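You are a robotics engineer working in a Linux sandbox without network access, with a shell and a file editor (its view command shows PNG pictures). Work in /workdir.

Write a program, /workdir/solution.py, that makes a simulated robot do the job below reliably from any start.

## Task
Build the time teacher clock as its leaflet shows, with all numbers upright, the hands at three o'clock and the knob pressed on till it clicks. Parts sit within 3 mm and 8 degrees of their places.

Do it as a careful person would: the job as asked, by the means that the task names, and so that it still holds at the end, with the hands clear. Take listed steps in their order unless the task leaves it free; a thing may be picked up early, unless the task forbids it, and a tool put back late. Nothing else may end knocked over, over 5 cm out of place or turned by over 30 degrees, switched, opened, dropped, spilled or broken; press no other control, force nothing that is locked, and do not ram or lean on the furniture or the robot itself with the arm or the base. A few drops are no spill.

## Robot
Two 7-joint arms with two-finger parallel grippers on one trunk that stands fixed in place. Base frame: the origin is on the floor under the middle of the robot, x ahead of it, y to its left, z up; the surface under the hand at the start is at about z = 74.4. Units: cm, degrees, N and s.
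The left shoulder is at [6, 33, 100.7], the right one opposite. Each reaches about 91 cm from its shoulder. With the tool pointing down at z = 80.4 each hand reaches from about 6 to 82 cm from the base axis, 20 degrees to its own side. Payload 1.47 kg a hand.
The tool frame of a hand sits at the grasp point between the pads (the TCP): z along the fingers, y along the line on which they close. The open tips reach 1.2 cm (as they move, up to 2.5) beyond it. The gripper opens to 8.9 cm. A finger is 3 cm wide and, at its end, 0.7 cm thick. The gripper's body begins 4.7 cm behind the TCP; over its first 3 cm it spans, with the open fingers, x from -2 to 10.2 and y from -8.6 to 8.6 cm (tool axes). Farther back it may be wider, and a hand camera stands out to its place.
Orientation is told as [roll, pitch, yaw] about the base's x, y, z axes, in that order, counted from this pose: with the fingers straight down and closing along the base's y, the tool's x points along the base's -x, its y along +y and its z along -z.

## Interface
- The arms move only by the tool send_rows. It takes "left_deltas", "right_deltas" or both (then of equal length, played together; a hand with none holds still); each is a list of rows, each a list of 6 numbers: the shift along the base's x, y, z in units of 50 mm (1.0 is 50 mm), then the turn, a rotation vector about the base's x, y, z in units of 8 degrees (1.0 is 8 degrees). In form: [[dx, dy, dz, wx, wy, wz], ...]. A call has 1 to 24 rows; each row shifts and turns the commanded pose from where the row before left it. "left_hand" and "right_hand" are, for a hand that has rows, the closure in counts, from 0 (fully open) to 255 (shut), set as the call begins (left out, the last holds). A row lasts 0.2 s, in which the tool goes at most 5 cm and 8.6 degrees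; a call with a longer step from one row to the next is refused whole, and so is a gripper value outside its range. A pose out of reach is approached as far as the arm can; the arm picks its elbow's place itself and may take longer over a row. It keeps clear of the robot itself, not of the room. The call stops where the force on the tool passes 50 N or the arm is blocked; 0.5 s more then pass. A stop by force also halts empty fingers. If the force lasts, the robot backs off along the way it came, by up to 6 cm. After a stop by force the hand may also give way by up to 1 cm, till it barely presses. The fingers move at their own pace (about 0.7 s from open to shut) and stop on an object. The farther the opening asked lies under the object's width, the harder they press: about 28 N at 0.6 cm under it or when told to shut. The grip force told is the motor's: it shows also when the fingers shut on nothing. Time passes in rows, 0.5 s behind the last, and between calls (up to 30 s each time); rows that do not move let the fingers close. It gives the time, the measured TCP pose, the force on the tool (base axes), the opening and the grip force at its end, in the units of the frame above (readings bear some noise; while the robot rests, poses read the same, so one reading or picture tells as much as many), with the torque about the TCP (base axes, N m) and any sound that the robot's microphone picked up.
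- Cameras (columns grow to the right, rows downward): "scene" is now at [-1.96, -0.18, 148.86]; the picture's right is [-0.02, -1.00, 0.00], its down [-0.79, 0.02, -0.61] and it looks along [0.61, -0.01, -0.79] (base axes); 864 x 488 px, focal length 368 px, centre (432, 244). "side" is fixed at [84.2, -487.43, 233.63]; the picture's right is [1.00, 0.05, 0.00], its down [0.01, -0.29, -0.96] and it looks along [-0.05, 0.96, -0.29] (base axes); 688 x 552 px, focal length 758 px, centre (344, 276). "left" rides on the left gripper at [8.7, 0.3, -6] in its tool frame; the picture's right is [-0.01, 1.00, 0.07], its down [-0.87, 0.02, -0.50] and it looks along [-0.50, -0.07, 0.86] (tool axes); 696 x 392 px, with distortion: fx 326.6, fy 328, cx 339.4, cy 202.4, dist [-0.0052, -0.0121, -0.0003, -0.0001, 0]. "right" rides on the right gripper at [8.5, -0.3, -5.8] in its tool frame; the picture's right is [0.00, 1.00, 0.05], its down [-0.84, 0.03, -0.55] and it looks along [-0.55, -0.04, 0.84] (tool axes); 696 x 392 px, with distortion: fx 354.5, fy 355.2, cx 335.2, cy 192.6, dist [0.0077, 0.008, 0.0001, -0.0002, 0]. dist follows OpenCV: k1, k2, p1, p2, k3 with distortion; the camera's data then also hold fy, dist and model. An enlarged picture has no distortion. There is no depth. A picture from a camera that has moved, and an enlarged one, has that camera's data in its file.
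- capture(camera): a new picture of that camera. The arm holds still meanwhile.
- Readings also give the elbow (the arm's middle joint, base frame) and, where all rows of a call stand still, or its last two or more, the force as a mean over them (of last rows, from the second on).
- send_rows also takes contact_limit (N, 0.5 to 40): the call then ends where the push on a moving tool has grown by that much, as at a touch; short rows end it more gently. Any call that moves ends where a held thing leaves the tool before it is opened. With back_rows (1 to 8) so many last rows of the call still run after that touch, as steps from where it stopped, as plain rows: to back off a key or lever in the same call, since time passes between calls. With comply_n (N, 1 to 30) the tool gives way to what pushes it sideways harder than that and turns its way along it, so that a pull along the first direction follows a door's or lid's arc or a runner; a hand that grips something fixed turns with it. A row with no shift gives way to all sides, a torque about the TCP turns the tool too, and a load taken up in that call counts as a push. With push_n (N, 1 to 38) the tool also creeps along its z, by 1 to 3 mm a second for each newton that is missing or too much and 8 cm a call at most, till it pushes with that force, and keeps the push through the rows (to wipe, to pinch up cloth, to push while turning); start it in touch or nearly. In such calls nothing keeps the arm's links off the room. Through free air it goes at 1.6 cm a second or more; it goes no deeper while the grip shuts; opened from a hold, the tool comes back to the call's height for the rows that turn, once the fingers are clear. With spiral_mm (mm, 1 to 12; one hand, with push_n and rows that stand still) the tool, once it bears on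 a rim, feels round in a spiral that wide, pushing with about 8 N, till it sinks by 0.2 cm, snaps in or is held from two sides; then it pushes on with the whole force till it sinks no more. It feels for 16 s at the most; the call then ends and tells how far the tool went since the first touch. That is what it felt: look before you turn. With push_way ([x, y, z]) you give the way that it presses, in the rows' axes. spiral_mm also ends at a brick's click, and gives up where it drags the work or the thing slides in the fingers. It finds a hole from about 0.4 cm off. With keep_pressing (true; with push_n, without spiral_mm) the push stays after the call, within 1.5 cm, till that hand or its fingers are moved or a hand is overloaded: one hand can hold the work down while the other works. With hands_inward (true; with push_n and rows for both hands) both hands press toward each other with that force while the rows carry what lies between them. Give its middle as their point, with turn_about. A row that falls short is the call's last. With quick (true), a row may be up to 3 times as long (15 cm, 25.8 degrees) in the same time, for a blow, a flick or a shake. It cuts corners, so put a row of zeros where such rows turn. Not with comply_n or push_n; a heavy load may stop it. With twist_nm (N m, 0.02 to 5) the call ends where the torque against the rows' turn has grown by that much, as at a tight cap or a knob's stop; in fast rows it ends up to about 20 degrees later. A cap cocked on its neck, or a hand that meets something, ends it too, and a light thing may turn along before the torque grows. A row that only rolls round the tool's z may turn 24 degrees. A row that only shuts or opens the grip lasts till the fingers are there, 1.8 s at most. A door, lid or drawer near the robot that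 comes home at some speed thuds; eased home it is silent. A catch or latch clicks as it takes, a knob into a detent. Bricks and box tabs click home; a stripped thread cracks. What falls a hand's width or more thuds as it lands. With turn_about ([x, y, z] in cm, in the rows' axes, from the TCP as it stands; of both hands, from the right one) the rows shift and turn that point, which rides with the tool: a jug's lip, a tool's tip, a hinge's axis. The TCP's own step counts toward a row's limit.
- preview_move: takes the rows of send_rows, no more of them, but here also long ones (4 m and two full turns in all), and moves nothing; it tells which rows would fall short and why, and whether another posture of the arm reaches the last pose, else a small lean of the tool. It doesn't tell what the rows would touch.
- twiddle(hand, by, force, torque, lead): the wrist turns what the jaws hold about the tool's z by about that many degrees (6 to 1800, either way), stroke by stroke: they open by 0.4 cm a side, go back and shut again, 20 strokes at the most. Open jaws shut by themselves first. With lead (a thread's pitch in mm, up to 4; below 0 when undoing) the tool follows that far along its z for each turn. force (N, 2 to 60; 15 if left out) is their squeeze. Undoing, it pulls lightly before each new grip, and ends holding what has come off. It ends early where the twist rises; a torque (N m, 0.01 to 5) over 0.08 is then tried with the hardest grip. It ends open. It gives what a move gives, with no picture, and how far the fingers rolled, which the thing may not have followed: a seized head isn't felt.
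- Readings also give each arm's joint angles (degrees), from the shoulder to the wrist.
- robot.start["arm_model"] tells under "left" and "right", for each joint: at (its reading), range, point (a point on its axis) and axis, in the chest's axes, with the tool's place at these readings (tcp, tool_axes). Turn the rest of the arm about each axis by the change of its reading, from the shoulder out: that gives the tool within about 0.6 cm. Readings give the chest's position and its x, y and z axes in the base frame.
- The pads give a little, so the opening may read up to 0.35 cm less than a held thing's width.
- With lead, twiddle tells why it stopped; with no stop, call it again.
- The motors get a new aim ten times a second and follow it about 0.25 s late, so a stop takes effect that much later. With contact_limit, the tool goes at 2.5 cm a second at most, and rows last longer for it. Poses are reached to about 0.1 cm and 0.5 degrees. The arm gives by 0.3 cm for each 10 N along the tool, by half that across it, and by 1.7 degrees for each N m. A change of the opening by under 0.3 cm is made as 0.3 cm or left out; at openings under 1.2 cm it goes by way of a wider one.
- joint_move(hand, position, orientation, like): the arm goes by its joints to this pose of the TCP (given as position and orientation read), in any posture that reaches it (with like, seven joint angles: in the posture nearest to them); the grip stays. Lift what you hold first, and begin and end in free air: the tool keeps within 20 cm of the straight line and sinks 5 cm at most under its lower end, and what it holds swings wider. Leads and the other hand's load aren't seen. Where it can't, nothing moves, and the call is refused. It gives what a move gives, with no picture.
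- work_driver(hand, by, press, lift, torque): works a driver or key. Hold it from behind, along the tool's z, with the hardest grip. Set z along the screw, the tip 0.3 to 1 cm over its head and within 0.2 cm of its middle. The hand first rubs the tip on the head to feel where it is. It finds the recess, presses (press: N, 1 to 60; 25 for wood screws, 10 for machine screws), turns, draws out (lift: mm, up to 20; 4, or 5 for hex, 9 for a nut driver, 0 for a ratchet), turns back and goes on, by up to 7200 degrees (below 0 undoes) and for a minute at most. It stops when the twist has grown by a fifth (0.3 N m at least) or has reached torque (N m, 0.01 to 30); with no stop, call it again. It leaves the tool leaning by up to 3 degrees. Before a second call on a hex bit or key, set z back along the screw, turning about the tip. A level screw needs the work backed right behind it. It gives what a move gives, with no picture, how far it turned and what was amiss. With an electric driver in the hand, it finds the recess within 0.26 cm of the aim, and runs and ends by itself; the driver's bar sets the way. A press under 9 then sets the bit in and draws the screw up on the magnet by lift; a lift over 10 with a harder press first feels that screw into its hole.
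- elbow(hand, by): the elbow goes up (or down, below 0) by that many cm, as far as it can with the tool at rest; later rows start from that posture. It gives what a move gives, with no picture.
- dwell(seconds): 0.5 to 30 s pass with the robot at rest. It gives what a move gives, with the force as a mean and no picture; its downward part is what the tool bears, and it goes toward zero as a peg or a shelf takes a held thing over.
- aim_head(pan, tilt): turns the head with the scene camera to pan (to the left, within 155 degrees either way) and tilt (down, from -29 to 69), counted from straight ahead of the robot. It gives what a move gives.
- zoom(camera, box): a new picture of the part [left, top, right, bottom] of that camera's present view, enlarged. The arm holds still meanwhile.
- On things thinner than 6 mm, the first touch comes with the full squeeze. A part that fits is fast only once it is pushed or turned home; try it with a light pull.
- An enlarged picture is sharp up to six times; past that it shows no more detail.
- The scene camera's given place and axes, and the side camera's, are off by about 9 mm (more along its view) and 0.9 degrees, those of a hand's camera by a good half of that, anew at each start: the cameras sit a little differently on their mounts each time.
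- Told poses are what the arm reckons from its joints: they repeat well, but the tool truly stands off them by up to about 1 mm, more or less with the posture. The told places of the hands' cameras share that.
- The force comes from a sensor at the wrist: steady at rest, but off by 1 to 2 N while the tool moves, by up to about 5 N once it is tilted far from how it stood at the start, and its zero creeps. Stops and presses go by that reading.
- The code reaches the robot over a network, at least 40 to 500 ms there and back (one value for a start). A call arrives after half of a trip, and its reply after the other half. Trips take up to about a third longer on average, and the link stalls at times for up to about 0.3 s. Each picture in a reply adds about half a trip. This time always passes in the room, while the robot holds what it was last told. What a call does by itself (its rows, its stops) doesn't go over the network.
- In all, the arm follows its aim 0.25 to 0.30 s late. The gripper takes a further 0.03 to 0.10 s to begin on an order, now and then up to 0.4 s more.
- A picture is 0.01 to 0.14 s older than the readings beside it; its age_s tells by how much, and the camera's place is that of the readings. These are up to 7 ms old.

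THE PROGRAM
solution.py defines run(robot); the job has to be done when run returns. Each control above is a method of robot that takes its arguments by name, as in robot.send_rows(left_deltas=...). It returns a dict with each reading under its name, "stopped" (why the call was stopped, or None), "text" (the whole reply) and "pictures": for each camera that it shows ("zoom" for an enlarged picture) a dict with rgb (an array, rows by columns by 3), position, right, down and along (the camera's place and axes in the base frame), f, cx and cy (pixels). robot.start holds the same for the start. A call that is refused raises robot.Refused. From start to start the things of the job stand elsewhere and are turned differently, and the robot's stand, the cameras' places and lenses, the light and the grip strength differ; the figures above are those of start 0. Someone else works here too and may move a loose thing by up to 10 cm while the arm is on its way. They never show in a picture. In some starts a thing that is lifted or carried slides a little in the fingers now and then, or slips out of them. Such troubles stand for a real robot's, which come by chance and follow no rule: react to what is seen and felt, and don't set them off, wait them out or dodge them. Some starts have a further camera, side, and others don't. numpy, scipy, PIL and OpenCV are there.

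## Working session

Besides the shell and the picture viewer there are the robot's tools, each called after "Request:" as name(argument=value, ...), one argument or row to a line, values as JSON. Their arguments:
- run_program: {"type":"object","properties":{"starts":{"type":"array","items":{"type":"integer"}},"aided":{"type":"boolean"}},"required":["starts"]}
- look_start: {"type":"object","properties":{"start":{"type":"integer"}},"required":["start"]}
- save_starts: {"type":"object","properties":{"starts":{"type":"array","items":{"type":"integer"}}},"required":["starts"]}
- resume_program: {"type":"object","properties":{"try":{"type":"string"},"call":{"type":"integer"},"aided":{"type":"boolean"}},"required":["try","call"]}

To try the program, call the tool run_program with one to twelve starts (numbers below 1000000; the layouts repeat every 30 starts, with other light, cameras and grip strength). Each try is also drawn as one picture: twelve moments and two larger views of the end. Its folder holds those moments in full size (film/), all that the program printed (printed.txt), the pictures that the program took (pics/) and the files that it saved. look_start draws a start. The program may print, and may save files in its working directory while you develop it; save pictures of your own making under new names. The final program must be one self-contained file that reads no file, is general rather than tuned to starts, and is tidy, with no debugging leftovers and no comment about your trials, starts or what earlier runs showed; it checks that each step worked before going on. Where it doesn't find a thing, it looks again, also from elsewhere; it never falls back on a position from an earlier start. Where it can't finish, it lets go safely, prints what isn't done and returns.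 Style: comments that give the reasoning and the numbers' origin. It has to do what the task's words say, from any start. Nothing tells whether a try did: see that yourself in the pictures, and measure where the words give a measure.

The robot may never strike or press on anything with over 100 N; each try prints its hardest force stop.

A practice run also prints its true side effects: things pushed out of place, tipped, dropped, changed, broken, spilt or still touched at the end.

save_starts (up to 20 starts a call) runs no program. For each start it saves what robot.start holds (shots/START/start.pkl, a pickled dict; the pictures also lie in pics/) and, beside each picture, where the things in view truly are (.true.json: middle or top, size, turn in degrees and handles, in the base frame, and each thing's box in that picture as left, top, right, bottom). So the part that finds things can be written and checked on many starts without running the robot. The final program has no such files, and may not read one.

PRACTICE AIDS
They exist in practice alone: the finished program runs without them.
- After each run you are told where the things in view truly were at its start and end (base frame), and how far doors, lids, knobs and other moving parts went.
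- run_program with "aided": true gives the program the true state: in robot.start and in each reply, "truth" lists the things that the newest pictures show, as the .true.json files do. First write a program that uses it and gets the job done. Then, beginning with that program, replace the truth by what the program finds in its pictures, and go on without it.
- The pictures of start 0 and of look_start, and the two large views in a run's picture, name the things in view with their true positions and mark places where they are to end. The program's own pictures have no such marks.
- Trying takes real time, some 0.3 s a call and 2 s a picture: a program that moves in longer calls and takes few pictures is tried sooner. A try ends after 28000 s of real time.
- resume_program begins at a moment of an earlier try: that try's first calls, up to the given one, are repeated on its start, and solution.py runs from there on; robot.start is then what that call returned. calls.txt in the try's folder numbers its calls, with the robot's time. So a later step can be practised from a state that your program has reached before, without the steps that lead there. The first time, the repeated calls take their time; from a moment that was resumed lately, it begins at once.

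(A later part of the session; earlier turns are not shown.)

```bash
cd /workdir && cat src/30* src/40*
```

```text
# --------------------------------------------------------------------------
# Seeing the parts
# --------------------------------------------------------------------------

class View:
    """A picture without distortion, and the pose of the camera that took it."""

    def __init__(self, rgb, focal, centre, camera):
        self.rgb, self.focal, self.centre, self.camera = rgb, focal, centre, camera

    @classmethod
    def of(cls, picture):
        camera = pose(picture["position"])
        axes = np.c_[picture["right"], picture["down"], picture["along"]]
        camera[:3, :3] = Rotation.from_matrix(axes).as_matrix()
        centre = np.array([picture["cx"], picture["cy"]]) - 0.5     # as a pixel's index
        return cls(picture["rgb"], picture["f"], centre, camera)

    @property
    def eye(self):
        return self.camera[:3, 3]

    @property
    def size(self):
        return np.array(self.rgb.shape[1::-1])

    def seen_from(self, camera):
        return View(self.rgb, self.focal, self.centre, camera)

    def project(self, points):
        local = (points - self.eye) @ self.camera[:3, :3]
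        return self.focal * local[..., :2] / np.maximum(local[..., 2:], 0.5) + self.centre

    def on_level(self, pixels, z):
        """Where the sight lines through these pixels meet the level plane at z."""
        flat = (np.asarray(pixels) - self.centre) / self.focal
        rays = flat @ self.camera[:3, :2].T + self.camera[:3, 2]
        return self.eye + rays * (z - self.eye[2]) / np.minimum(rays[..., 2:], -0.05)

    def shows(self, points, margin=0):
        pixels = self.project(points)
        return ((pixels >= margin) & (pixels <= self.size - 1 - margin)).all(-1)

    def pixels_per_cm(self, point):
        return self.focal / max((point - self.eye) @ self.camera[:3, 2], 1.0)

    def around(self, point, radius, detail):
        """The part of the view about a point, with at most `detail` pixels per cm."""
        scale = self.pixels_per_cm(point)
        reach = 1.3 * radius * scale        # things stretch toward a wide lens's rim
        low = np.clip(self.project(point) - reach, 0, self.size - 40).astype(int)
        high = np.clip(self.project(point) + reach, low + 40, self.size).astype(int)
        shrink = min(1.0, detail / scale)
        rgb = cv2.resize(self.rgb[low[1]:high[1], low[0]:high[0]].astype(np.float32), None,
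                         fx=shrink, fy=shrink, interpolation=cv2.INTER_AREA)
        return View(rgb, self.focal * shrink, (self.centre - low + 0.5) * shrink - 0.5, self.camera)

    def fill(self, loops, convex=False):
        """The share of each pixel that these loops of points cover."""
        mask = np.zeros(4 * self.size[::-1], np.uint8)
        shapes = [np.round(self.project(loop) * 4 + 1.5).astype(np.int32) for loop in loops]
        for group in [[cv2.convexHull(shape)] for shape in shapes] if convex else [shapes]:
            cv2.fillPoly(mask, group, 255)
        return cv2.resize(mask, self.size, interpolation=cv2.INTER_AREA) / np.float32(255)


def sample(image, pixels):
    return cv2.remap(image, np.asarray(pixels, np.float32), None, cv2.INTER_LINEAR,
                     borderMode=cv2.BORDER_REPLICATE)


def blur(image, sigma):
    return cv2.GaussianBlur(np.asarray(image, np.float32), (0, 0), sigma)


def level_grid(centre, half, step):
    """Points of a level square; rows go along y and columns along x."""
    steps = np.arange(-round(half / step), round(half / step) + 1) * step
    x, y = np.meshgrid(steps, steps)
    return np.dstack([x, y, 0 * x]) + centre


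def peaks(scores, least, apart, most):
    """Row and column of the highest separate peaks."""
    scores, found = scores.copy(), []
    while len(found) < most and scores.max() > least:
        row, column = np.unravel_index(scores.argmax(), scores.shape)
        found.append((row, column))
        cv2.circle(scores, (int(column), int(row)), apart, least, -1)
    return found


def tint(rgb):
    """Colour without brightness, so shade does not count; the 10 calms the darks' grain."""
    lifted = np.asarray(rgb, np.float32) + 10
    return lifted / lifted.sum(-1, keepdims=True) - np.float32(1 / 3)


def likeness(rgb, paint):
    """About 1 for this paint, 0 for grey, and less for other hues."""
    colour, wanted = tint(rgb), tint(paint)
    share = colour @ wanted / (wanted @ wanted)
    astray = norm(colour - share[..., None] * wanted, axis=-1) / norm(wanted)
    return np.maximum(np.minimum(share, 1.1) - astray, -0.1).astype(np.float32)


def correlation(a, b):
    a, b = a - a.mean(), b - b.mean()
    return float(a @ b / (norm(a) * norm(b) + 1e-9))


def paint_in(view, part, T):
    """The part's paint as this camera shows it in this light."""
    top = level_grid((0, 0, part.height), 0.9, 0.1)
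    colours = sample(view.rgb, view.project(apply(T, top))).reshape(-1, 3)
    alike = likeness(colours, part.paint)
    seen = np.median(colours[alike >= np.median(alike)], axis=0)
    return seen if likeness(seen, part.paint) > 0.2 else part.paint


@dataclass
class Sighting:
    pose: np.ndarray
    score: float        # 0 to 1: how well outline and numeral agree with the picture

    def __lt__(self, other):
        return self.score < other.score


SURE = 0.6              # a wrong part or turn scores under 0.5, the right one about 0.9
# How far a fit may stray, as standard deviations of its shift and its turn.
LYING = (3, 3, 0.03, 0.01, 0.01, 40)
IN_JAWS = (1, 1, 0.3, 8, 8, 15)


def match(view, part, guess, slack, reach=0.5, facing=0):
    """Pulls the part's model onto its edges in the picture, from up to `reach` cm off.

    `slack` counts along and about level axes whose x has the bearing `facing`.
    """
    middle = apply(guess, part.middle)
    if not view.shows(middle):
        return Sighting(guess, 0.0)
    view = view.around(middle, part.radius + 1 + reach, 70)
    scale = view.pixels_per_cm(middle)
    smooth = blur(view.rgb, 0.7)
    paint = paint_in(view, part, guess)
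    # The outline is an edge in tint; a numeral's is one in brightness. The ink is black on
    # yellow and white on the rest, and a bore is darker than its hub.
    dark_marks = part.kind == "hand" or tuple(part.paint) == YELLOW
    unmarked = smooth.mean(2) / (paint.mean() if dark_marks else -90.0)
    layers = np.dstack([likeness(smooth, paint), unmarked]).astype(np.float32)

    def placed(x):
        frame = pose(middle, (0, 0, facing))
        return frame @ pose(x[:3], x[3:]) @ inverse(frame) @ guess

    def offsets(T, span):
        """How far each bead of the model lies from the clearest edge across it."""
        eye = apply(inverse(T), view.eye)
        edges = [solid.silhouette(eye) for solid in part.solids]
        if len(edges) == 2:             # where hub and blade overlap there is no outline
            for i, other in enumerate(part.solids[::-1]):
                cover = blur(view.fill([apply(T, other.corners)], True), 1)
                edges[i] = edges[i][sample(cover, view.project(apply(T, edges[i][:, :1])))[:, 0] < 0.1]
        layer = np.repeat([0, 1], [sum(map(len, edges)), len(part.mark_edges)])
        point, tangent, outward = np.vstack(edges + [part.mark_edges]).transpose(1, 0, 2)
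        pixel = view.project(apply(T, point))
        across = unit(view.project(apply(T, point + 0.01 * tangent)) - pixel)[:, ::-1] * (1, -1)
        out = view.project(apply(T, point + 0.01 * outward)) - pixel
        across *= np.sign((across * out).sum(1, keepdims=True))
        steps = np.arange(-round(3 * span) - 3, round(3 * span) + 4) / 3
        lines = sample(layers, pixel[:, None] + steps[:, None] * across[:, None])
        lines = lines[np.arange(len(point)), :, layer]
        drop = lines[:, :-6] - lines[:, 6:]
        best = (drop * (1 - 0.4 * (steps[3:-3] / span) ** 2)).argmax(1)
        clear = np.clip(drop[np.arange(len(point)), best] / 0.08 - 0.3, 0, 1)
        shown = view.shows(apply(T, point), 2)
        return point, pixel, across, steps[3 + best], clear * shown, (layer == 0)

    x, slack = np.zeros(6), np.array(slack, float)
    for narrowing in (1, 0.7, 0.5, 0.3, 0.2, 0.1, 0.05):
        span = max(2.5, 0.06 * scale, reach * narrowing * scale)
        point, pixel, across, off, clear, _ = offsets(placed(x), span)
        slopes = np.array([((view.project(apply(placed(x + 0.001 * e), point)) - pixel)
                            * across).sum(1) / 0.001 for e in np.eye(6)]).T
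        step = np.zeros(6)
        for tolerance in (span, span / 2, span / 3, span / 4):
            # Neighbouring beads err together, so each counts as good to 1 mm only.
            weight = clear / (1 + ((off - slopes @ step) / tolerance) ** 2) / (0.1 * scale) ** 2
            step = np.linalg.solve(slopes.T * weight @ slopes + np.diag(slack ** -2),
                                   slopes.T @ (weight * off) - x / slack ** 2)
        x += step

    T, near = placed(x), max(1.5, 0.05 * scale)
    _, _, _, off, clear, outline = offsets(T, 2.5 * near)
    score = float(np.mean((clear * (abs(off) <= near))[outline]))
    if part.kind == "block":
        top = view.fill([apply(T, part.solids[0].top * (0.9, 0.9, 1))]) > 0.99
        ink = blur(view.fill([apply(T, loop) for loop in part.marks]), 1.1)
        agreement = max(0.0, correlation(ink[top], -unmarked[top])) if top.any() else 0.0
        score = score ** 0.5 * agreement ** 2
    return Sighting(T, score)


def turns_at(view, part, point):
    """The likeliest poses of a part that stands upright within about 1.5 cm of a point."""
    small = view.around(point + part.middle, part.radius + 2, 9)
    alike = likeness(small.rgb, paint_in(view, part, pose(point)))
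    rim = max(2, min(round(1.5 * small.pixels_per_cm(point)), small.size.min() // 4))
    alike = cv2.copyMakeBorder(alike, rim, rim, rim, rim, cv2.BORDER_REPLICATE)
    scores, poses = [], []
    for angle in [0] if part.kind == "knob" else range(0, 360, 9):
        T = pose(point, (0, 0, angle))
        body = small.fill([apply(T, solid.corners) for solid in part.solids], True)
        model = body - small.fill([apply(T, loop) for loop in part.marks])
        model -= blur(model, 4)         # only edges count, not what lies far around
        fit = cv2.matchTemplate(alike, model / (norm(model) + 1e-6), cv2.TM_CCORR)
        shift = np.array(np.unravel_index(fit.argmax(), fit.shape))[::-1] - rim
        top = small.project(point + (0, 0, part.height)) + shift
        T[:2, 3] = small.on_level(top, point[2] + part.height)[:2]
        scores.append(fit.max())
        poses.append(T)
    scores = np.array(scores)
    summit = (scores >= np.roll(scores, 1)) & (scores >= np.roll(scores, -1))
    return [poses[i] for i in np.argsort(-scores) if summit[i]][:4]


def find(view, part, centre, radius, allowed=None, slack=LYING):
    """The best sighting of the part standing upright on the level of `centre`."""
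    grid = level_grid(centre + part.middle, radius, 0.2)
    alike = likeness(blur(sample(view.rgb, view.project(grid)), 0.8), part.paint)
    spots = (blur(alike, 3.5) - blur(alike, 12)) * view.shows(grid)     # blobs 2 to 3 cm wide
    if allowed is not None:
        spots[spots > 0] *= allowed(grid[spots > 0])
    best = Sighting(pose(centre), 0.0)
    for at in peaks(spots, 0.08, 10, 9):
        for guess in turns_at(view, part, grid[at] - part.middle):
            best = max(best, match(view, part, guess, slack))
        if best.score > 0.8:
            break
    if best.score > 0.4 and part.kind == "block":     # an 8 looks almost the same upside down
        best = max(match(view, part, best.pose @ spin(turn), slack, 0.2) for turn in (0, 180))
    return best


# --------------------------------------------------------------------------
# Seeing the clock face and the room
# --------------------------------------------------------------------------

def warmth(rgb):
    """Above 0 for wood and brick, below for the blue table top."""
    colour = tint(rgb)
    return colour[..., 0] - colour[..., 2]


def disc(radius):
    return cv2.getStructuringElement(cv2.MORPH_ELLIPSE, (2 * radius + 1,) * 2)


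def white_balance(view, face):
    """Channel gains that give the face's wood the colour that it has beside white paper."""
    middle = sample(view.rgb, view.project(level_grid(face[:3, 3], 4, 0.3)))
    wood = np.median(middle.reshape(-1, 3), axis=0) + 1
    return np.clip(np.array([1.17, 1.03, 0.8]) * wood.mean() / wood, 0.8, 1.25).astype(np.float32)


def wooden_disc(view, z):
    """The middle of the warm round patch that has the face's size, on the level z."""
    grid = level_grid((58, 0, z), 52, 0.4)
    warm = (warmth(sample(view.rgb, view.project(grid))) > 0.03) & view.shows(grid)
    radius = norm(level_grid(0, FACE_RADIUS + 3, 0.4), axis=2)
    ring = (radius > FACE_RADIUS) & (radius < FACE_RADIUS + 3)
    inside = radius < FACE_RADIUS
    fit = cv2.filter2D(warm.astype(np.float32), -1, inside / inside.sum() - ring / ring.sum())
    if fit.max() < 0.4:
        raise Trouble("the clock face is not in sight")
    return grid[np.unravel_index(fit.argmax(), fit.shape)]


def face_by_pockets(view, face, turns, fitted, reach):
    """The face's pose to about 2 mm, from its rim, its pockets and the parts in them."""
    step, half = 0.15, FACE_RADIUS + 1
    grid = level_grid(face[:3, 3], half + reach, step)
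    rgb, shown = blur(sample(view.rgb, view.project(grid)), 0.7), view.shows(grid)
    top = shown & (norm(grid - face[:3, 3], axis=2) < FACE_RADIUS) & (warmth(rgb) > 0.03)
    if top.sum() < 500:
        return face
    wood = np.median(rgb[top], axis=0)
    bare = np.clip(1.5 - norm(rgb - wood, axis=2) / (0.25 * norm(wood)), 0, 1)
    bare = ((bare - 0.5) * shown * (rgb.sum(2) > 0.25 * wood.sum())).astype(np.float32)
    blank = (norm(level_grid(0, half, step), axis=2) < FACE_RADIUS).astype(np.float32)
    best = (-np.inf, face)
    for turn in turns:
        T, model = face @ spin(turn), blank.copy()
        shapes = [apply(part.home, at_height(part.outline, POCKET_DEPTH)) for part in BLOCKS]
        shapes += [apply(part.home, solid.corners) for part in fitted for solid in part.solids]
        for shape in shapes:
            flat = view.on_level(view.project(apply(T, shape)), face[2, 3]) - face[:3, 3]
            cells = np.round(flat[:, :2] / step).astype(np.int32) + len(model) // 2
            cv2.fillConvexPoly(model, cv2.convexHull(cells), 0)
        fit = cv2.matchTemplate(bare, model, cv2.TM_CCORR)
        if fit.max() > best[0]:
            row, column = np.array(np.unravel_index(fit.argmax(), fit.shape)) - len(fit) // 2
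            best = (fit.max(), pose((column * step, row * step, 0)) @ T)
    return best[1]


def ticks_in(view, face):
    """The printed ticks that show within 3 mm of their places: face points and pixels."""
    shade = blur(np.log(view.rgb.sum(2, dtype=np.float32) + 10), 0.6)
    step, play, points, pixels = 0.025, 12, [], []
    for minute in range(60):
        length, width = MINUTE_TICK if minute % 5 else HOUR_TICK
        out, side = heading(6 * minute), heading(6 * minute + 90)
        middle = out * (TICK_CIRCLE - length / 2)
        cells = round((length / 2 + 0.2) / step) + play
        along, across = np.arange(-cells, cells + 1) * step, np.arange(-10 - play, 11 + play) * step
        patch = apply(face, middle + along[:, None] * out + across[:, None, None] * side)
        if not view.shows(patch[play:-play, play:-play]).all():
            continue
        bar = np.outer(np.clip((width / 2 - abs(across[play:-play])) / step + 0.5, 0, 1),
                       np.clip((length / 2 - abs(along[play:-play])) / step + 0.5, 0, 1))
        bar = blur(-bar, max(0.7, 0.7 / view.pixels_per_cm(patch[0, 0]) / step))
        fit = cv2.matchTemplate(sample(shade, view.project(patch)), bar, cv2.TM_CCOEFF_NORMED)
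        row, column = np.unravel_index(fit.argmax(), fit.shape)
        if fit.max() > 0.65 and 0 < min(row, column) and max(row, column) < 2 * play:
            shift = (out * (column - play + summit(*fit[row, column - 1:column + 2]))
                     + side * (row - play + summit(*fit[row - 1:row + 2, column])))
            points.append(middle)
            pixels.append(view.project(apply(face, middle + step * shift)))
    return np.reshape(points, (-1, 3)), np.reshape(pixels, (-1, 2))


def summit(before, top, after):
    """Where the parabola through three samples peaks, counted from the middle one."""
    return 0.5 * (before - after) / (before - 2 * top + after - 1e-9)


@dataclass
class TickFit:
    pose: np.ndarray
    points: np.ndarray
    pixels: np.ndarray


def face_by_ticks(view, guess, slack):
    """The face's pose to about 0.1 mm, with the ticks that agree; None if too few do."""
    face = guess
    for _ in range(3):
        points, pixels = ticks_in(view, face)
        if len(points) < 8:
            return None

        def misfit(x):
            seen = view.project(apply(guess @ pose(x[:3], x[3:]), points))
            return np.r_[np.arcsinh(3 * (seen - pixels)).ravel() / 3, x / slack]

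        x = least_squares(misfit, np.zeros(6)).x
        face = guess @ pose(x[:3], x[3:])
    near = max(0.8, 0.04 * view.pixels_per_cm(face[:3, 3]))
    good = norm(view.project(apply(face, points)) - pixels, axis=1) < near
    # Minute ticks alone would also agree with a face that is turned by a minute.
    hours = norm(points[good], axis=1) < TICK_CIRCLE - 0.35
    if good.sum() < max(8, 0.75 * len(points)) or hours.sum() < max(2, 0.12 * good.sum()):
        return None
    return TickFit(face, points[good], pixels[good])


class Room:
    """The table top, the wall along its left edge and the leaflet that leans behind it."""

    def __init__(self, view, face):
        self.z = face[2, 3] - FACE_THICKNESS
        self.top = self.table_top(view, face)
        # The wall is taken to rise from the longest side of the top that faces left.
        lengths = norm(np.roll(self.top, -1, 0) - self.top, axis=1)
        outward = side_normals(self.top)
        left = np.argmax(lengths * (outward[:, 1] > 0.85))
        wall = pose((*self.top[left], self.z), (0, 0, bearing(outward[left])))
        self.wall = planes_of(apply(wall, box((0, -200, -70), (20, 200, 150))))
        self.sheet = self.leaflet_corners(view, face)
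        self.leaflet = planes_of(np.vstack([self.sheet, self.sheet + (30, 0, 0)]))

    def table_top(self, view, face):
        """The outline of the patch that has the colour found around the face."""
        rgb = blur(view.rgb, 1)
        ring = face[:3, 3] + at_height(regular(90, FACE_RADIUS + 5), 0)
        table = np.median(sample(rgb, view.project(ring)[None])[0], axis=0)
        gain = rgb.sum(2) / table.sum()
        alike = (norm(tint(rgb) - tint(table), axis=2) < 0.035) & (gain > 0.55) & (gain < 1.4)
        mask = cv2.morphologyEx(alike.astype(np.uint8), cv2.MORPH_CLOSE, disc(2))   # plank seams
        mask = cv2.morphologyEx(mask, cv2.MORPH_OPEN, np.ones((3, 3), np.uint8))
        patches = cv2.findContours(mask, cv2.RETR_EXTERNAL, cv2.CHAIN_APPROX_SIMPLE)[0]
        edge = view.on_level(max(patches, key=cv2.contourArea)[:, 0], self.z)[:, :2]
        return edge[ConvexHull(edge).vertices]

    def leaflet_corners(self, view, face):
        """The place at which the sheet's white margin stands out most from what is around."""
        pale = blur(view.rgb.min(2), 0.7)
        sheet = mirrored((LEAFLET_WIDTH / 2, 0), (LEAFLET_WIDTH / 2, LEAFLET_HEIGHT))
        shares = np.linspace(0.05, 0.95, 10)[:, None, None]
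        rim = sheet + shares * (np.roll(sheet, -1, 0) - sheet)
        inner, outer = (at_height((rim + by * side_normals(sheet)).reshape(-1, 2), 0)
                        for by in (-0.5, 0.5))
        feet, best = level_grid((85, 0, self.z), 30, 0.5).reshape(-1, 1, 3), (-np.inf, None)
        for turn in range(-15, 16):
            T = spin(turn - 90) @ pose(turn=(90 - LEAFLET_LEAN, 0, 0))
            paper, beyond = (sample(pale, view.project(feet + apply(T, ring)))
                             for ring in (inner, outer))
            scores = np.clip(paper - beyond, -40, 40).mean(1)
            if scores.max() > best[0]:
                best = (scores.max(), feet[scores.argmax()] + apply(T, at_height(sheet, 0)))
        return best[1]

    def margin(self, points):
        """How far points lie inside the table's edge and in front of the leaflet."""
        outward = side_normals(self.top)
        inside = ((self.top * outward).sum(1) - points[..., :2] @ outward.T).min(-1)
        return np.minimum(inside, distance(self.leaflet, points))
```

```bash
cd /workdir && cat src/50* src/60*
```

```text
# --------------------------------------------------------------------------
# The robot
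# --------------------------------------------------------------------------

class Link:
    """Makes the robot's calls and keeps its newest readings."""

    def __init__(self, robot):
        self.robot, self.readings = robot, dict(robot.start)

    def call(self, control, **arguments):
        try:
            reply = getattr(self.robot, control)(**arguments)
        except self.robot.Refused as refusal:
            raise Trouble(f"{control} was refused: {refusal}") from None
        self.readings.update(reply)
        return reply

    def zoom(self, camera, corners):
        reply = self.call("zoom", camera=camera, box=[int(c) for c in corners])
        return View.of(reply["pictures"]["zoom"])


class Head:
    """The scene camera, with the corrections that have been found for its place and colour."""

    def __init__(self, link):
        self.link, self.mount, self.gains = link, np.eye(4), np.ones(3, np.float32)

    def glance(self):
        view = View.of(self.link.call("capture", camera="scene")["pictures"]["scene"])
        return View(view.rgb * self.gains, view.focal, view.centre, view.camera @ self.mount)

    def study(self, wide, points):
        """The part of a glance that holds these points, enlarged till numerals can be read."""
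        times, tile = 5, wide.size // 5
        pixels = wide.project(points)
        low = np.clip(pixels.min(0), 0, wide.size - tile).astype(int)
        high = np.clip(pixels.max(0), low + tile, wide.size).astype(int)
        rgb = cv2.resize(wide.rgb[low[1]:high[1], low[0]:high[0]], None, fx=times, fy=times)
        large = View(rgb.copy(), wide.focal * times, (wide.centre - low + 0.5) * times - 0.5,
                     wide.camera)
        counts = np.ceil((high - low - tile) / (tile - 2)).astype(int) + 1
        for corner in itertools.product(*map(np.linspace, low, high - tile, counts)):
            piece = self.link.zoom("scene", [*corner, *(corner + tile)])
            scale = large.focal / piece.focal
            warp = np.c_[scale * np.eye(2), large.centre - scale * piece.centre]
            layers = np.dstack([piece.rgb * self.gains, np.ones(piece.size[::-1], np.float32)])
            layers = cv2.warpAffine(layers, warp, large.size)
            covered = layers[..., 3] > 0.999
            # Each piece has its own exposure.
            colours = layers[covered, :3]
            large.rgb[covered] = colours * rgb[covered].mean() / colours.mean()
        return large


def tool_pose(position, facing, lean=0):
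    """Fingers down and the camera toward `facing`. A lean swings them that way and lifts it."""
    return pose(position, (0, 0, facing)) @ pose(turn=(0, -lean, 0)) @ pose(turn=(180, 0, 0))


def facing_of(tool):
    return bearing(tool[:, 1]) + 90


def lean_of(tool):
    return np.degrees(np.arctan2(tool[2, 0], -tool[2, 2]))


FULL_GAP, PAD_WIDTH = 8.9, 3.0
# From the arm model: the links, and the wrist's place behind and beside the TCP.
UPPER_ARM, FOREARM, WRIST_BEHIND, WRIST_BESIDE = 29.77, 35.12, 24.7, 7.6
UPPER_KINK, LOWER_KINK = 10.2, 12.8     # between each link's own axis and the line of its ends


def tip_length(gap):
    """How far the fingertips reach beyond the TCP, as felt on the table top."""
    return np.interp(gap, (0, 2.3, 3.3, 4.4, 6.1, 8.9), (2.46, 2.52, 2.49, 2.39, 2.1, 1.25))


def finger_points(gap):
    """Points on both pads and on the narrower bars behind them, in the tool's frame."""
    pad = itertools.product(np.linspace(-1.5, 1.5, 9), (0, 0.7), (0, -1, -2.5))
    bar = itertools.product(np.linspace(-0.75, 0.75, 5), [1.35], (-1, -2.5, -4))
    finger = np.array([*pad, *bar]) + (0, gap / 2, tip_length(gap))
    return np.vstack([finger, finger * (1, -1, 1)])


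# Balls (x, y, z, radius) that hold the knuckles, the gripper's body and its camera.
GRIPPER = np.array([(0, 5, -5, 2.6), (0, -5, -5, 2.6), (0, 0, -8, 4), (0, 0, -12, 6),
                    (0, 0, -18, 5.5), (0, 0, -25, 5.5), (9.4, 0, -7.3, 2.8)])


class Arm:
    """One arm with its jaws and its camera."""

    def __init__(self, link, side):
        self.link, self.side = link, side
        self.model = {key: np.array(value) for key, value in link.readings["arm_model"][side].items()}
        self.chest = np.array(link.readings["chest position"])
        self.shoulder = self.chest + self.model["point"][0]
        self.handedness = np.sign(self.model["axis"][0, 2])
        self.mount, self.gains = np.eye(4), np.ones(3, np.float32)
        self.rise = 0.0         # by how much this arm reckons all heights too high
        self.aim = self.tool    # the commanded pose, from which the next row goes on
        view = View.of(link.readings["pictures"][side])
        self.camera, self.picture_size = inverse(self.tool) @ view.camera, view.size
        # High and in front of its shoulder it hides nothing, and its elbow stays over the robot.
        inward = -np.sign(self.shoulder[1])
        self.rest = tool_pose(self.shoulder + (30, 2 * inward, 21), 140 * inward)
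        self.parked = False

    def reading(self, name):
        return self.link.readings[f"{self.side}_{name}"]

    @property
    def tool(self):
        T = pose(self.reading("position"))
        T[:3, :3] = Rotation.from_euler("xyz", self.reading("orientation"), degrees=True).as_matrix()
        return raised(T, -self.rise) @ pose(turn=(0, 180, 0))

    @property
    def gap(self):
        return self.reading("finger_gap")

    def look(self):
        self.link.call("dwell", seconds=0.5)    # a picture is older than the pose told with it
        view = self.link.zoom(self.side, (0, 0, *self.picture_size))    # whole, but undistorted
        camera = raised(view.camera, -self.rise) @ self.mount
        return View(view.rgb * self.gains, view.focal, view.centre, camera)

    def links(self, tool):
        """The wrist and the raised elbow for a pose of the tool."""
        flange = apply(tool, (0, 0, -WRIST_BEHIND))
        out, along = flange - self.shoulder, tool[:3, 2]
        wrist = flange - WRIST_BESIDE * unit(out - out @ along * along)
        span, toward = norm(wrist - self.shoulder), unit(wrist - self.shoulder)
        ahead = np.clip((span ** 2 + UPPER_ARM ** 2 - FOREARM ** 2) / (2 * span), -UPPER_ARM, UPPER_ARM)
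        upward = unit((0, 0, 1) - toward[2] * toward)
        return wrist, self.shoulder + ahead * toward + np.sqrt(UPPER_ARM ** 2 - ahead ** 2) * upward

    def roll(self, tool):
        """The last joint's angle, near enough: 0 with the camera away from the shoulder."""
        return wrap(facing_of(tool) - bearing(self.links(tool)[0] - self.shoulder))

    def strain(self, tool):
        """0 for an easy pose, more near the arm's limits and infinite beyond them."""
        wrist, elbow = self.links(tool)
        span = norm(wrist - self.shoulder)
        spare, roll = UPPER_ARM + FOREARM - span, abs(self.roll(tool))
        # A straight wrist cannot bend sideways without rolling over.
        across, forearm = heading(bearing(wrist - self.shoulder) + 90), unit(wrist - elbow)
        bend = bearing(np.array([forearm, np.cross(across, forearm)]) @ tool[:3, 2]) - LOWER_KINK
        sideways = np.degrees(np.arcsin(abs(across @ tool[:3, 2])))
        if spare < 0.7 or span < 19 or roll > 163 or sideways > 12 + 2 * max(bend, 0):
            return np.inf
        return (max(0, 2.5 - spare) / 3 + max(0, 28 - span) / 8 + max(0, roll - 150) / 20
                + max(0, 15 - bend) / 30)

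    def chain(self, joints):
        """The tool's pose at these joint angles, and a point and the axis of each joint."""
        model, T, lines = self.model, pose(self.chest), []
        for point, axis, turn in zip(model["point"], model["axis"], joints - model["at"]):
            lines.append((apply(T, point), T[:3, :3] @ axis))
            T = T @ pose(point, turn * axis) @ pose(-point)
        end = pose(model["tcp"])
        end[:3, :3] = model["tool_axes"].T
        return T @ end, *np.array(lines).transpose(1, 0, 2)

    def posture(self, tool):
        """The joint angles for a pose, with the elbow upright and so well away from the wall."""
        wrist, elbow = self.links(tool)
        out = unit((wrist - self.shoulder) * (1, 1, 0))
        upper, lower, fingers = (bearing((v[2], v @ out)) for v in
                                 (elbow - self.shoulder, wrist - elbow, -tool[:3, 2]))
        upper, lower = upper - UPPER_KINK, lower + LOWER_KINK
        joints = np.array([self.handedness * bearing(out), upper, 0, lower - upper, 0,
                           fingers + 180 - lower, -self.handedness * self.roll(tool)])
        ease = np.array([1, 1, 0.03, 1, 1, 1, 1])      # the third joint swings the elbow
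        for _ in range(40):
            at, points, axes = self.chain(joints)
            error = change(at, tool)
            if norm(error) < 0.02:
                break
            slopes = np.c_[np.radians(np.cross(axes, at[:3, 3] - points)), axes].T
            step = ease * (slopes.T @ np.linalg.solve(slopes * ease @ slopes.T + 1e-4 * np.eye(6), error))
            joints = np.clip(joints + step / max(1, norm(step) / 15), *(self.model["range"] + (3, -3)).T)
        return joints

    def jump(self, tool):
        """Goes by the joints. Long ways are made so, since rows let the elbow wander."""
        angles = Rotation.from_matrix((tool @ pose(turn=(0, 180, 0)))[:3, :3]).as_euler("xyz", True)
        reply = self.link.call("joint_move", hand=self.side, orientation=angles.tolist(),
                               position=raised(tool, self.rise)[:3, 3].tolist(),
                               like=self.posture(tool).tolist())
        self.aim = self.tool
        if reply["stopped"]:
            raise Trouble(f"the {self.side} arm was {reply['stopped']}")

    def send(self, marks, **options):
        """One call, with a row to each of these poses."""
        rows = np.array([change(a, b) for a, b in zip([self.aim] + marks, marks)]) / (5, 5, 5, 8, 8, 8)
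        reply = self.link.call("send_rows", **{f"{self.side}_deltas": rows.tolist()}, **options)
        self.aim = self.tool if reply["stopped"] or "push_n" in options else marks[-1]
        return reply

    def approach(self, goal, step=4.0, **options):
        """Goes straight toward a pose by at most `step` cm a row. Returns the last reply."""
        marks = between(self.aim, goal, step)
        for first in range(0, len(marks), 24):
            reply = self.send(marks[first:first + 24], **options)
            if reply["stopped"]:
                break
        trace("   off", change(goal, self.tool).round(2))  #DBG
        return reply

    def move(self, goal, step=4.0, **options):
        """Like approach, for a way that has to be free."""
        stopped = self.approach(goal, step, **options)["stopped"]
        off = change(self.tool, goal)
        if stopped or norm(off[:3]) > 0.5 or norm(off[3:]) > 2.5:
            self.aim = self.tool
            raise Trouble(f"the {self.side} arm did not arrive ({stopped or 'out of its reach'})")

    def press(self, force, **options):
        """Pushes straight down with this force."""
        return self.send([self.aim] * 3, push_n=force, push_way=[0, 0, -1], **options)

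    def jaws(self, gap):
        closure = int(round(255 * np.clip(1 - gap / FULL_GAP, 0, 1)))
        self.send([self.aim], **{f"{self.side}_hand": closure})


# --------------------------------------------------------------------------
# Planning: which arm holds a part how, and by which way it goes
# --------------------------------------------------------------------------

CARRY_HEIGHT = FACE_THICKNESS + PIN_HEIGHT + 1      # of a part over the table: clear of the pin
PICK_PLAY, RELEASE_PLAY = 1.0, 0.6                  # how much wider than a part the jaws open
# Fingers that point down reach 72 cm from the shoulder; leaning out by 45 degrees, 87 cm.
LEANS = (0, 8, -8, 15, -15, 22, 30, 37, 45)


class Table:
    """What is known to lie where."""

    def __init__(self, room, face):
        self.room, self.face = room, face
        self.loose, self.fitted = {}, []

    def places(self):
        return {**self.loose, **{part: self.face @ part.home for part in self.fitted}}

    def carried(self, T):
        """A part's pose, lifted to the height at which it is carried."""
        return raised(T, max(1.0, self.room.z + CARRY_HEIGHT - T[2, 3]))

    def room_to_spare(self, arm, tool, load=np.empty((0, 3))):
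        """How far the arm and its load stay from the wall and the leaflet."""
        wrist, elbow = arm.links(tool)
        bare = np.vstack([box((-1.5, -3.5, 0), (1.5, 3.5, 2.5)), load])
        points = np.vstack([np.linspace(wrist, elbow, 4), apply(tool, np.vstack([GRIPPER[:, :3], bare]))])
        radii = np.r_[[6] * 4, GRIPPER[:, 3], np.zeros(len(bare))]
        # The wall is only known by the table's edge, so it gets 2 cm more.
        return (np.minimum(distance(self.room.wall, points) - 2, distance(self.room.leaflet, points))
                - radii).min()

    def play(self, points, part, on_face):
        """How far points stay from all parts but one, and from the face unless they work on it."""
        bodies = [(self.face, PIN)] + [(self.face, DIAL)] * (not on_face)
        bodies += [(T, solid) for other, T in self.places().items() if other is not part
                   for solid in other.solids if norm(T[:2, 3] - points[0, :2]) < 14]
        return min(distance(solid.planes, apply(inverse(T), points)).min() for T, solid in bodies)

    def effort(self, hold, T, opening):
        """How awkward it is to have a part at T in this hold; infinite if it cannot be done."""
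        tool, above = T @ hold.grip, self.carried(T) @ hold.grip
        strain = max(hold.arm.strain(tool), hold.arm.strain(above))
        if strain == np.inf:
            return np.inf
        spare = min(self.room_to_spare(hold.arm, tool), self.room_to_spare(hold.arm, above))
        play = self.play(apply(tool, finger_points(hold.width + opening)), hold.part,
                         T[2, 3] > self.room.z + 0.6)
        if spare < 0.5 or play < 0.08:
            return np.inf
        return strain + max(0, 2.5 - spare) / 2 + 3 * max(0, 0.45 - play)

    def usable(self, holds, T, opening):
        """The holds that work for a part at T as (cost, hold), the best first."""
        rated = [(hold.cost + self.effort(hold, T, opening), hold) for hold in holds]
        return sorted([entry for entry in rated if entry[0] < np.inf], key=lambda entry: entry[0])

    def route(self, arm, joints, goal, load):
        """Poses by which joint moves lead from these joint angles to the goal, or None.

        The joints turn evenly, so the tool swings in an arc. Where that comes near the room, the
        hand first draws back toward the robot. Where it sags or soars, it is split in the middle.
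        """
        ends = (arm.chain(joints)[0], goal)
        least = min(2.2, *(self.room_to_spare(arm, T, load) for T in ends)) - 0.3
        inward = [heading(bearing(arm.shoulder * (1, 0.75, 1) - T[:3, 3])) for T in ends]
        hanging = np.vstack([finger_points(4), load])
        for draws in sorted(itertools.product((0, 8, 16, 24), repeat=2), key=sum):
            ahead = [pose(by * way) @ T for T, way, by in zip(ends, inward, draws) if by] + [goal]
            path, first = [], joints
            while len(path + ahead) < 9:
                last = arm.posture(ahead[0])
                swing = [arm.chain(q)[0] for q in np.linspace(first, last, 21)]
                lows = np.array([apply(T, hanging)[:, 2].min() for T in swing])
                floor = min(lows[0], lows[-1], self.room.z + CARRY_HEIGHT + 1)
                if lows.min() < floor - 0.3 or lows.max() > max(lows[0], lows[-1]) + 3:
                    ahead.insert(0, raised(swing[10], (lows[0] + lows[-1]) / 2 + 0.7 - lows[10]))
                    continue
                if min(self.room_to_spare(arm, T, load) for T in swing) < least:
                    break
                path, first = path + [ahead.pop(0)], last
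                if not ahead:
                    return path
        return None

    def free_spots(self, part):
        """Places on the bare table with room for the part and the fingers around it."""
        spots = level_grid((52, 0, self.room.z), 48, 4).reshape(-1, 3)
        need = max(part.radius + 1.5, 4.5)
        room = np.minimum(self.room.margin(spots),
                          norm(spots[:, :2] - self.face[:2, 3], axis=1) - FACE_RADIUS)
        for other, T in self.loose.items():
            if other is not part:
                corners = apply(T, other.corners)[:, :2]
                room = np.minimum(room, norm(spots[:, None, :2] - corners, axis=2).min(1))
        return spots[room > need]

    def plan(self, part, arms):
        """The next move of a loose part: straight home if one hold serves at both ends."""
        holds = holds_of(part, arms)
        picks = self.usable(holds, self.loose[part], PICK_PLAY)
        seats = [part.home @ spin(turn) for turn in (range(0, 360, 90) if part is KNOB else [0])]
        moves = [Move(cost + self.effort(hold, self.face @ seat, RELEASE_PLAY), hold, seat=seat)
                 for cost, hold in picks[:80] for seat in seats]
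        if moves and min(moves).cost < np.inf:
            return min(moves)
        return self.stopover(part, picks, self.usable(holds, self.face @ part.home, RELEASE_PLAY))

    def stopover(self, part, picks, finishes):
        """A move to a pose on the table from which another hold can take the part home."""
        source, best = self.loose[part], Move(np.inf, None)
        if not picks or not finishes:
            raise Trouble(f"there is no way to take the {part.name} to its place")
        spots = self.free_spots(part)
        span = norm(spots[:, :2] - finishes[0][1].arm.shoulder[:2], axis=1)
        detour = norm(spots - source[:3, 3], axis=1) / 60 + np.maximum(abs(span - 52) - 16, 0) / 4
        for index in np.argsort(detour):
            if picks[0][0] + finishes[0][0] + detour[index] > best.cost - 0.3:
                break
            for turn in range(-180, 180, 30):
                T = pose(spots[index], (0, 0, yaw_of(source) + turn))
                onward = min(cost + self.effort(hold, T, PICK_PLAY) for cost, hold in finishes[:6])
                for cost, hold in picks[:8] if onward < best.cost else ():
                    cost += onward + detour[index] + abs(turn) / 900 + self.effort(hold, T, RELEASE_PLAY)
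                    best = min(best, Move(cost, hold, spot=T))
        if best.hold is None:
            raise Trouble(f"there is no place to change the grip on the {part.name}")
        return best


@dataclass
class Hold:
    arm: Arm
    part: Part
    width: float
    grip: np.ndarray    # the tool's pose in the part's frame
    cost: float

    def firm(self):
        """Whether the jaws press on something of the part's width; the pads give a little."""
        return -0.4 < self.arm.gap - self.width < 0.25 and self.arm.reading("finger_force") > 5


@dataclass
class Move:
    """A part goes in this hold to a seat, in the face's frame, or to a spot on the table."""
    cost: float
    hold: Hold
    seat: np.ndarray = None
    spot: np.ndarray = None

    def __lt__(self, other):
        return self.cost < other.cost


def holds_of(part, arms):
    """All ways to pinch the upright part. The tool can only lean about its closing line."""
    # The fingertips stay just over the face, or the table, when the part is home.
    foot = {"block": POCKET_DEPTH + 0.25, "hand": 0.2, "knob": 0.55}[part.kind]
    holds = []
    for pinch, side, lean in itertools.product(part.pinches, (90, -90), LEANS):
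        facing, edge = pinch.angle + side, -np.sign(lean) * PAD_WIDTH / 2
        turned = tool_pose((0, 0, 0), facing, lean)
        # A leaning pad bears with its low corner. That corner moves in, to the middle of the
        # part at 45 degrees, so that the patch of contact stays centred.
        corner = np.r_[pinch.centre, foot] + heading(facing) * edge * (1 - abs(lean) / 45)
        grip = pose(corner - apply(turned, (edge, 0, tip_length(pinch.width)))) @ turned
        cost = pinch.cost + (lean / 25 if lean > 0 else -lean / 12)
        holds += [Hold(arm, part, pinch.width, grip, cost + 0.1 * arm.parked) for arm in arms]
    return holds
```

```bash
cd /workdir && cat src/70* src/90* dev/debug_tail.py
```

```text
# --------------------------------------------------------------------------
# The job
# --------------------------------------------------------------------------

class Builder:
    def __init__(self, robot):
        self.link = Link(robot)
        self.head = Head(self.link)
        self.arms = [Arm(self.link, side) for side in ("left", "right")]
        self.table = None

    # ---- Looking ----

    def first_look(self):
        """Finds the face and the room with the scene camera, to about a centimetre."""
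        self.link.call("aim_head", pan=0, tilt=50)
        wide = self.head.glance()
        middle = wooden_disc(wide, 74.4 + FACE_THICKNESS)    # the top's height, give or take 1 cm
        close = self.head.study(wide, middle + at_height(regular(12, FACE_RADIUS + 2), 0))
        rough = face_by_pockets(close, pose(middle), np.arange(0, 360, 1.5), [], 2.5)
        ticks = face_by_ticks(close, rough, (3, 3, 3, 1, 1, 10))
        if ticks is None:
            raise Trouble("the clock face's ticks are not in sight")
        self.head.gains *= white_balance(wide, ticks.pose)
        # The face lies level, so a tilt that it seems to have is the camera's.
        face = pose(ticks.pose[:3, 3], (0, 0, yaw_of(ticks.pose)))
        self.settle_head(wide, ticks.pose, face)
        faces = []
        for arm in self.arms:
            self.calibrate(arm)
            self.park(arm)
            faces.append(self.table.face)
        level = np.mean([face[2, 3] for face in faces])
        for arm, face in zip(self.arms, faces):
            arm.rise += face[2, 3] - level
        self.settle_head(wide, ticks.pose, raised(face, level - face[2, 3]))

    def settle_head(self, wide, seen, face):
        """Corrects the scene camera's place so that it sees the face where that is."""
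        camera = face @ inverse(seen) @ wide.camera
        self.head.mount = inverse(wide.camera) @ camera
        self.table = Table(Room(wide.seen_from(camera), face), face)

    def viewpoints(self, arm):
        """Poses from which the hand camera shows the whole ring of ticks, 24 cm away."""
        face, found = self.table.face[:3, 3], []
        away = bearing(face - arm.shoulder)
        for roll, lean in itertools.product(range(-150, 151, 30), (-5, 15, 35)):
            turned = tool_pose((0, 0, 0), away + roll, lean)
            aim = apply(turned @ arm.camera, (0, 0, 24))
            # The face is seen off the picture's middle, which tells a turn from a shift.
            for offset in (3 * heading(away + 2 * roll + 6 * lean), -5 * heading(away)):
                tool = pose(face + offset - aim) @ turned
                if arm.strain(tool) < 0.7 and self.table.room_to_spare(arm, tool) > 3.5:
                    found.append(tool)
                    break
        return found

    def calibrate(self, arm):
        """Finds how the camera sits on the hand from very different views of the ticks."""
        choice = self.viewpoints(arm)
        if not choice:
            raise Trouble(f"the {arm.side} camera cannot be brought over the face")
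        chosen = choice[:1]
        while len(chosen) < 6:
            chosen.append(max(choice, key=lambda T: min(
                norm([wrap(facing_of(T) - facing_of(c)), 3 * (lean_of(T) - lean_of(c))])
                for c in chosen)))
        shots, face = [], self.table.face
        for tool in sorted(chosen, key=lambda T: abs(arm.roll(T) - arm.roll(arm.tool))):
            self.travel(arm, tool)
            view = arm.look()
            for height in (0, 0.8, -0.8, 1.6, -1.6, 2.4, -2.4):
                rough = face_by_pockets(view, raised(face, height), np.arange(-4.5, 5, 1.5), [], 4)
                ticks = face_by_ticks(view, rough, (3, 3, 3, 1, 1, 10))
                if ticks is not None and len(ticks.points) > 30:
                    break
            trace(" cal", round(arm.roll(tool)), round(lean_of(tool)), height, ticks and len(ticks.points))  #DBG
            if ticks is not None:
                shots.append((view, ticks))
                face = pose(ticks.pose[:3, 3], (0, 0, yaw_of(ticks.pose)))
        if len(shots) < 4:
            raise Trouble(f"the {arm.side} camera does not make out the face")

        def misfit(x):
            mount, T = pose(x[:3], x[3:6]), face @ pose(x[6:9], (0, 0, x[9]))
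            errors = [view.seen_from(view.camera @ mount).project(apply(T, ticks.points)) - ticks.pixels
                      for view, ticks in shots]
            return np.r_[np.vstack(errors).ravel(), 2 * x[:6]]

        fit = least_squares(misfit, np.zeros(10))
        trace(" calibrated", arm.side, fit.x.round(3), fit.fun.std().round(2))  #DBG
        if fit.fun.std() > 1.5:     # pixels; about 0.3 unless the face was moved meanwhile
            raise Trouble("the views of the face disagree")
        arm.mount = arm.mount @ pose(fit.x[:3], fit.x[3:6])
        arm.gains *= np.median([white_balance(view, ticks.pose) for view, ticks in shots], axis=0)
        self.table.face = face @ pose(fit.x[6:9], (0, 0, fit.x[9]))
        trace(" face", self.table.face[:3, 3].round(3), round(yaw_of(self.table.face), 2))  #DBG

    def survey(self):
        """Finds all parts with the scene camera."""
        table, room = self.table, self.table.room
        view = self.head.study(self.head.glance(), at_height(room.top, room.z))
        table.loose = {}

        def allowed(points):
            taken = [(table.face, FACE_RADIUS)] + [(T, 2) for T in table.loose.values()]
            free = [norm(points[:, :2] - T[:2, 3], axis=1) > radius for T, radius in taken]
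            return np.all(free, axis=0) & (room.margin(points) > 1)

        # Strong paints go first and are then ruled out for the others; the plain knob goes last.
        for part in sorted(PARTS, key=lambda part: (part is KNOB, -norm(tint(part.paint)))):
            if part not in table.fitted:
                seen = find(view, part, np.r_[room.top.mean(0), room.z], 70, allowed)
                trace(" survey", part.name, seen.pose[:3, 3].round(1), round(yaw_of(seen.pose)), round(seen.score, 2))  #DBG
                if seen.score > SURE:
                    table.loose[part] = seen.pose

    def find_face(self, view):
        """Brings the face's pose up to date from a hand camera's view."""
        slack = (1, 1, 0.1, 0.02, 0.02, 5)
        ticks = face_by_ticks(view, self.table.face, slack)
        if ticks is None:
            rough = face_by_pockets(view, self.table.face, np.arange(-45, 45, 1.5), self.table.fitted, 11)
            ticks = face_by_ticks(view, rough, slack)
        if ticks is None:
            raise Trouble("the face is not where it was")
        trace("  face", len(ticks.points), change(self.table.face, ticks.pose).round(3))  #DBG
        self.table.face = pose(ticks.pose[:3, 3], (0, 0, yaw_of(ticks.pose)))

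    # ---- Moving about ----

    def park(self, arm):
        if not arm.parked:
            if self.table is None:
                arm.jump(arm.rest)
            else:
                self.travel(arm, arm.rest)
            arm.parked = True

    def travel(self, arm, goal, load=np.empty((0, 3))):
        """Takes a hand that is already above the parts to another such pose."""
        if goal is not arm.rest:
            for other in self.arms:
                if other is not arm:
                    self.park(other)
        path = self.table.route(arm, np.array(arm.reading("joint angles")), goal, load)
        if path is None:
            raise Trouble(f"the {arm.side} arm has no free way")
        arm.parked = False
        for tool in path:
            arm.jump(tool)

    # ---- Handling the parts ----

    def pick(self, hold):
        """Lifts the part and returns its pose in the tool's frame; None if it has been moved."""
        table, arm, part = self.table, hold.arm, hold.part
        expected = table.loose[part]
        self.travel(arm, table.carried(expected) @ hold.grip)
        arm.jaws(hold.width + PICK_PLAY)
        T = self.look_for(part, arm)
        moved = change(expected, T)
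        if norm(moved[:3]) > 2 or norm(moved[3:]) > 20 or table.effort(hold, T, PICK_PLAY) == np.inf:
            return None
        tool = T @ hold.grip
        arm.move(raised(tool, 3))
        blocked = arm.approach(raised(tool, 0.5 * (part.kind == "hand")), contact_limit=5)["stopped"]
        if not blocked:
            if part.kind == "hand":     # a hub is so low that the table is best found by touch
                arm.approach(raised(tool, -1), 0.1, contact_limit=3)
                trace("  touch", round(arm.tool[2, 3] - tool[2, 3], 2))  #DBG
                arm.move(raised(arm.aim, 0.25))
            arm.jaws(hold.width - 0.8)
        trace("  grip", arm.gap, round(hold.width, 2), arm.reading("finger_force"), arm.reading("force"))  #DBG
        held = inverse(arm.tool) @ T
        if not hold.firm():
            held = None
            arm.jaws(max(arm.gap + RELEASE_PLAY, hold.width + PICK_PLAY))
        arm.move(table.carried(T) @ hold.grip, step=2.5)
        if held is None:
            self.look_for(part, arm)
        return held

    def look_for(self, part, arm):
        """Brings a loose part's pose up to date from the hand that hovers over it."""
        expected, view = self.table.loose[part], arm.look()
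        seen = find(view, part, expected[:3, 3], 3)
        if seen.score < SURE:
            seen = find(view, part, expected[:3, 3], 13)
        trace("  look", round(seen.score, 2), change(expected, seen.pose).round(2))  #DBG
        keep("pick", part, view, seen.pose)  #DBG
        if seen.score < SURE:
            raise Trouble(f"the {part.name} is not where it was")
        turn = yaw_of(expected if part is KNOB else seen.pose)
        self.table.loose[part] = pose(seen.pose[:3, 3], (0, 0, turn))
        return self.table.loose[part]

    def in_jaws(self, hold, held, view):
        """The held part's pose in the tool's frame, as this view shows it."""
        tool = hold.arm.tool
        seen = match(view, hold.part, tool @ held, (0.5, 0.5, 0.06, 0.3, 1.5, 10), facing=facing_of(tool))
        free = match(view, hold.part, seen.pose, (1, 1, 1, 0.3, 20, 10), facing=facing_of(tool))  #DBG
        lv = spin(-facing_of(tool))  #DBG
        trace("  jaws", round(seen.score, 2), change(lv @ tool @ held, lv @ seen.pose).round(2), "free", round(free.score, 2), change(lv @ tool @ held, lv @ free.pose).round(2))  #DBG
        keep("jaws", hold.part, view, seen.pose, tool=tool, held=held)  #DBG
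        if seen.score < 0.45:
            raise Trouble(f"the {hold.part.name} has shifted in the jaws")
        return inverse(tool) @ seen.pose

    def set_down(self, hold, held, spot):
        arm, tool = hold.arm, spot @ inverse(held)
        self.travel(arm, self.table.carried(spot) @ hold.grip, apply(held, hold.part.corners))
        arm.move(raised(tool, 0.5), contact_limit=5)
        arm.approach(raised(tool, -0.4), 0.1, contact_limit=3)
        arm.jaws(hold.width + RELEASE_PLAY)
        arm.move(self.table.carried(spot) @ hold.grip, step=2.5)
        self.table.loose[hold.part] = spot

    def insert(self, hold, held, seat):
        table, arm, part = self.table, hold.arm, hold.part
        entry = POCKET_DEPTH if part.kind == "block" else PIN_HEIGHT - seat[2, 3]
        for _ in range(3):
            self.travel(arm, table.carried(table.face @ seat) @ hold.grip, apply(held, part.corners))
            view = arm.look()
            self.find_face(view)
            held = self.in_jaws(hold, held, view)
            tool = table.face @ seat @ inverse(held)
            arm.move(raised(tool, entry + 0.35), step=2)
            arm.approach(raised(tool, -0.4), 0.1, contact_limit=10 if part.kind == "block" else 4)
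            trace("  sunk", change(tool, arm.tool).round(2), arm.reading("force"))  #DBG
            if arm.tool[2, 3] - tool[2, 3] > 0.3:
                reply = arm.press(10, spiral_mm=4)
                trace("  spiral", change(tool, arm.tool).round(2), reply["stopped"])  #DBG
            if part is KNOB:
                reply = arm.approach(raised(arm.aim, -2), 0.1, contact_limit=36)
                trace("  pressed", change(tool, arm.tool).round(2), reply["text"], list(reply))  #DBG
                arm.move(raised(arm.tool, 0.2))
                break
            if arm.tool[2, 3] - tool[2, 3] < 0.3:
                break
            arm.move(raised(arm.aim, entry + 1), step=1)
        arm.jaws(hold.width + RELEASE_PLAY)
        arm.move(raised(arm.aim, 5), step=2.5)
        view = arm.look()
        self.find_face(view)
        seen = match(view, part, table.face @ part.home, (1, 1, 1, 1, 1, 10))
        keep("home", part, view, table.face @ part.home)  #DBG
        trace("  placed", round(seen.score, 2), change(table.face @ part.home, seen.pose).round(2))  #DBG
        del table.loose[part]
        table.fitted.append(part)

    def fit(self, part):
        for _ in range(6):
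            move = self.table.plan(part, self.arms)
            trace("  plan", move.hold.arm.side, "lean", round(lean_of(move.hold.grip)), "cost", round(move.cost, 2), "" if move.spot is None else move.spot[:2, 3])  #DBG
            held = self.pick(move.hold)
            if held is not None and move.seat is None:
                self.set_down(move.hold, held, move.spot)
            elif held is not None:
                return self.insert(move.hold, held, move.seat)
        raise Trouble(f"the {part.name} cannot be picked up")

    def build(self):
        for arm in self.arms:
            self.park(arm)
        self.first_look()
        self.survey()
        for part in PARTS:
            trace(part.name)  #DBG
            for _ in range(4):
                try:
                    if part not in self.table.loose:
                        trace("MISSING", part.name)
                        break
                    self.fit(part)
                    break
                except Trouble as trouble:
                    trace("TROUBLE", trouble)  #DBG
                    for arm in self.arms:
                        if not arm.parked:
                            arm.jaws(max(arm.gap + 0.6, 3.5))
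                            arm.move(raised(arm.tool, max(1, self.table.room.z + 11 - arm.tool[2, 3])))
                            arm.look()
                            self.park(arm)
                    self.survey()
        for arm in self.arms:
            self.park(arm)


def run(robot):
    builder = Builder(robot)
    try:
        builder.build()
    except Trouble as trouble:
        print("Not finished:", trouble)


import pickle, time, traceback
np.set_printoptions(suppress=True, linewidth=220)
_KEPT = []
_N = [0]
def trace(*a):
    with open("trace.txt", "a") as f: print(*a, file=f)
def keep(tag, part, view, T, **more):
    _KEPT.append(dict(tag=tag, part=PARTS.index(part) if part else -1, call=_N[0], camera=view.camera, pose=T, **more))
_call = Link.call
def _logged(self, control, **a):
    _N[0] += 1
    try:
        r = _call(self, control, **a)
    except Trouble as e:
        trace("      #", _N[0], control, e); raise
    side = a.get("hand") or ("left" if "left_deltas" in a else "right" if "right_deltas" in a else None)
    if side and control != "preview_move":
        opts = {k: v for k, v in a.items() if "deltas" not in k and k not in ("position", "orientation", "like", "hand")}
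        extra = [l for l in r["text"].split("\n") if not l.startswith(("left", "right", "time_s", "chest", "head"))]
        trace("      #", _N[0], control[:4], side[0], len(a.get(side + "_deltas", [])), opts, "t", r["time_s"], r[side + "_position"], r[side + "_orientation"],
              "q", np.round(r[side + "_joint angles"]).astype(int), "el", np.round(r[side + "_elbow"]).astype(int), "F", r[side + "_force"], "gap", r[side + "_finger_gap"], r[side + "_finger_force"], extra or "")
    else:
        trace("      #", _N[0], control, a.get("camera", ""))
    return r
Link.call = _logged
_init = Builder.__init__
_B = []
def _i(self, robot):
    _init(self, robot); _B.append(self)
Builder.__init__ = _i
_run = run
def run(robot):
    t0 = time.process_time()
    try:
        _run(robot)
    except Exception:
        traceback.print_exc(); trace(traceback.format_exc())
    pickle.dump((_KEPT, {a.side: (a.mount, a.gains) for a in _B[0].arms}, (_B[0].head.mount, _B[0].head.gains), _B[0].table and (_B[0].table.room.__dict__, _B[0].table.face)), open("kept.pkl", "wb"))
    print("cpu", round(time.process_time() - t0), "calls", _N[0])
```

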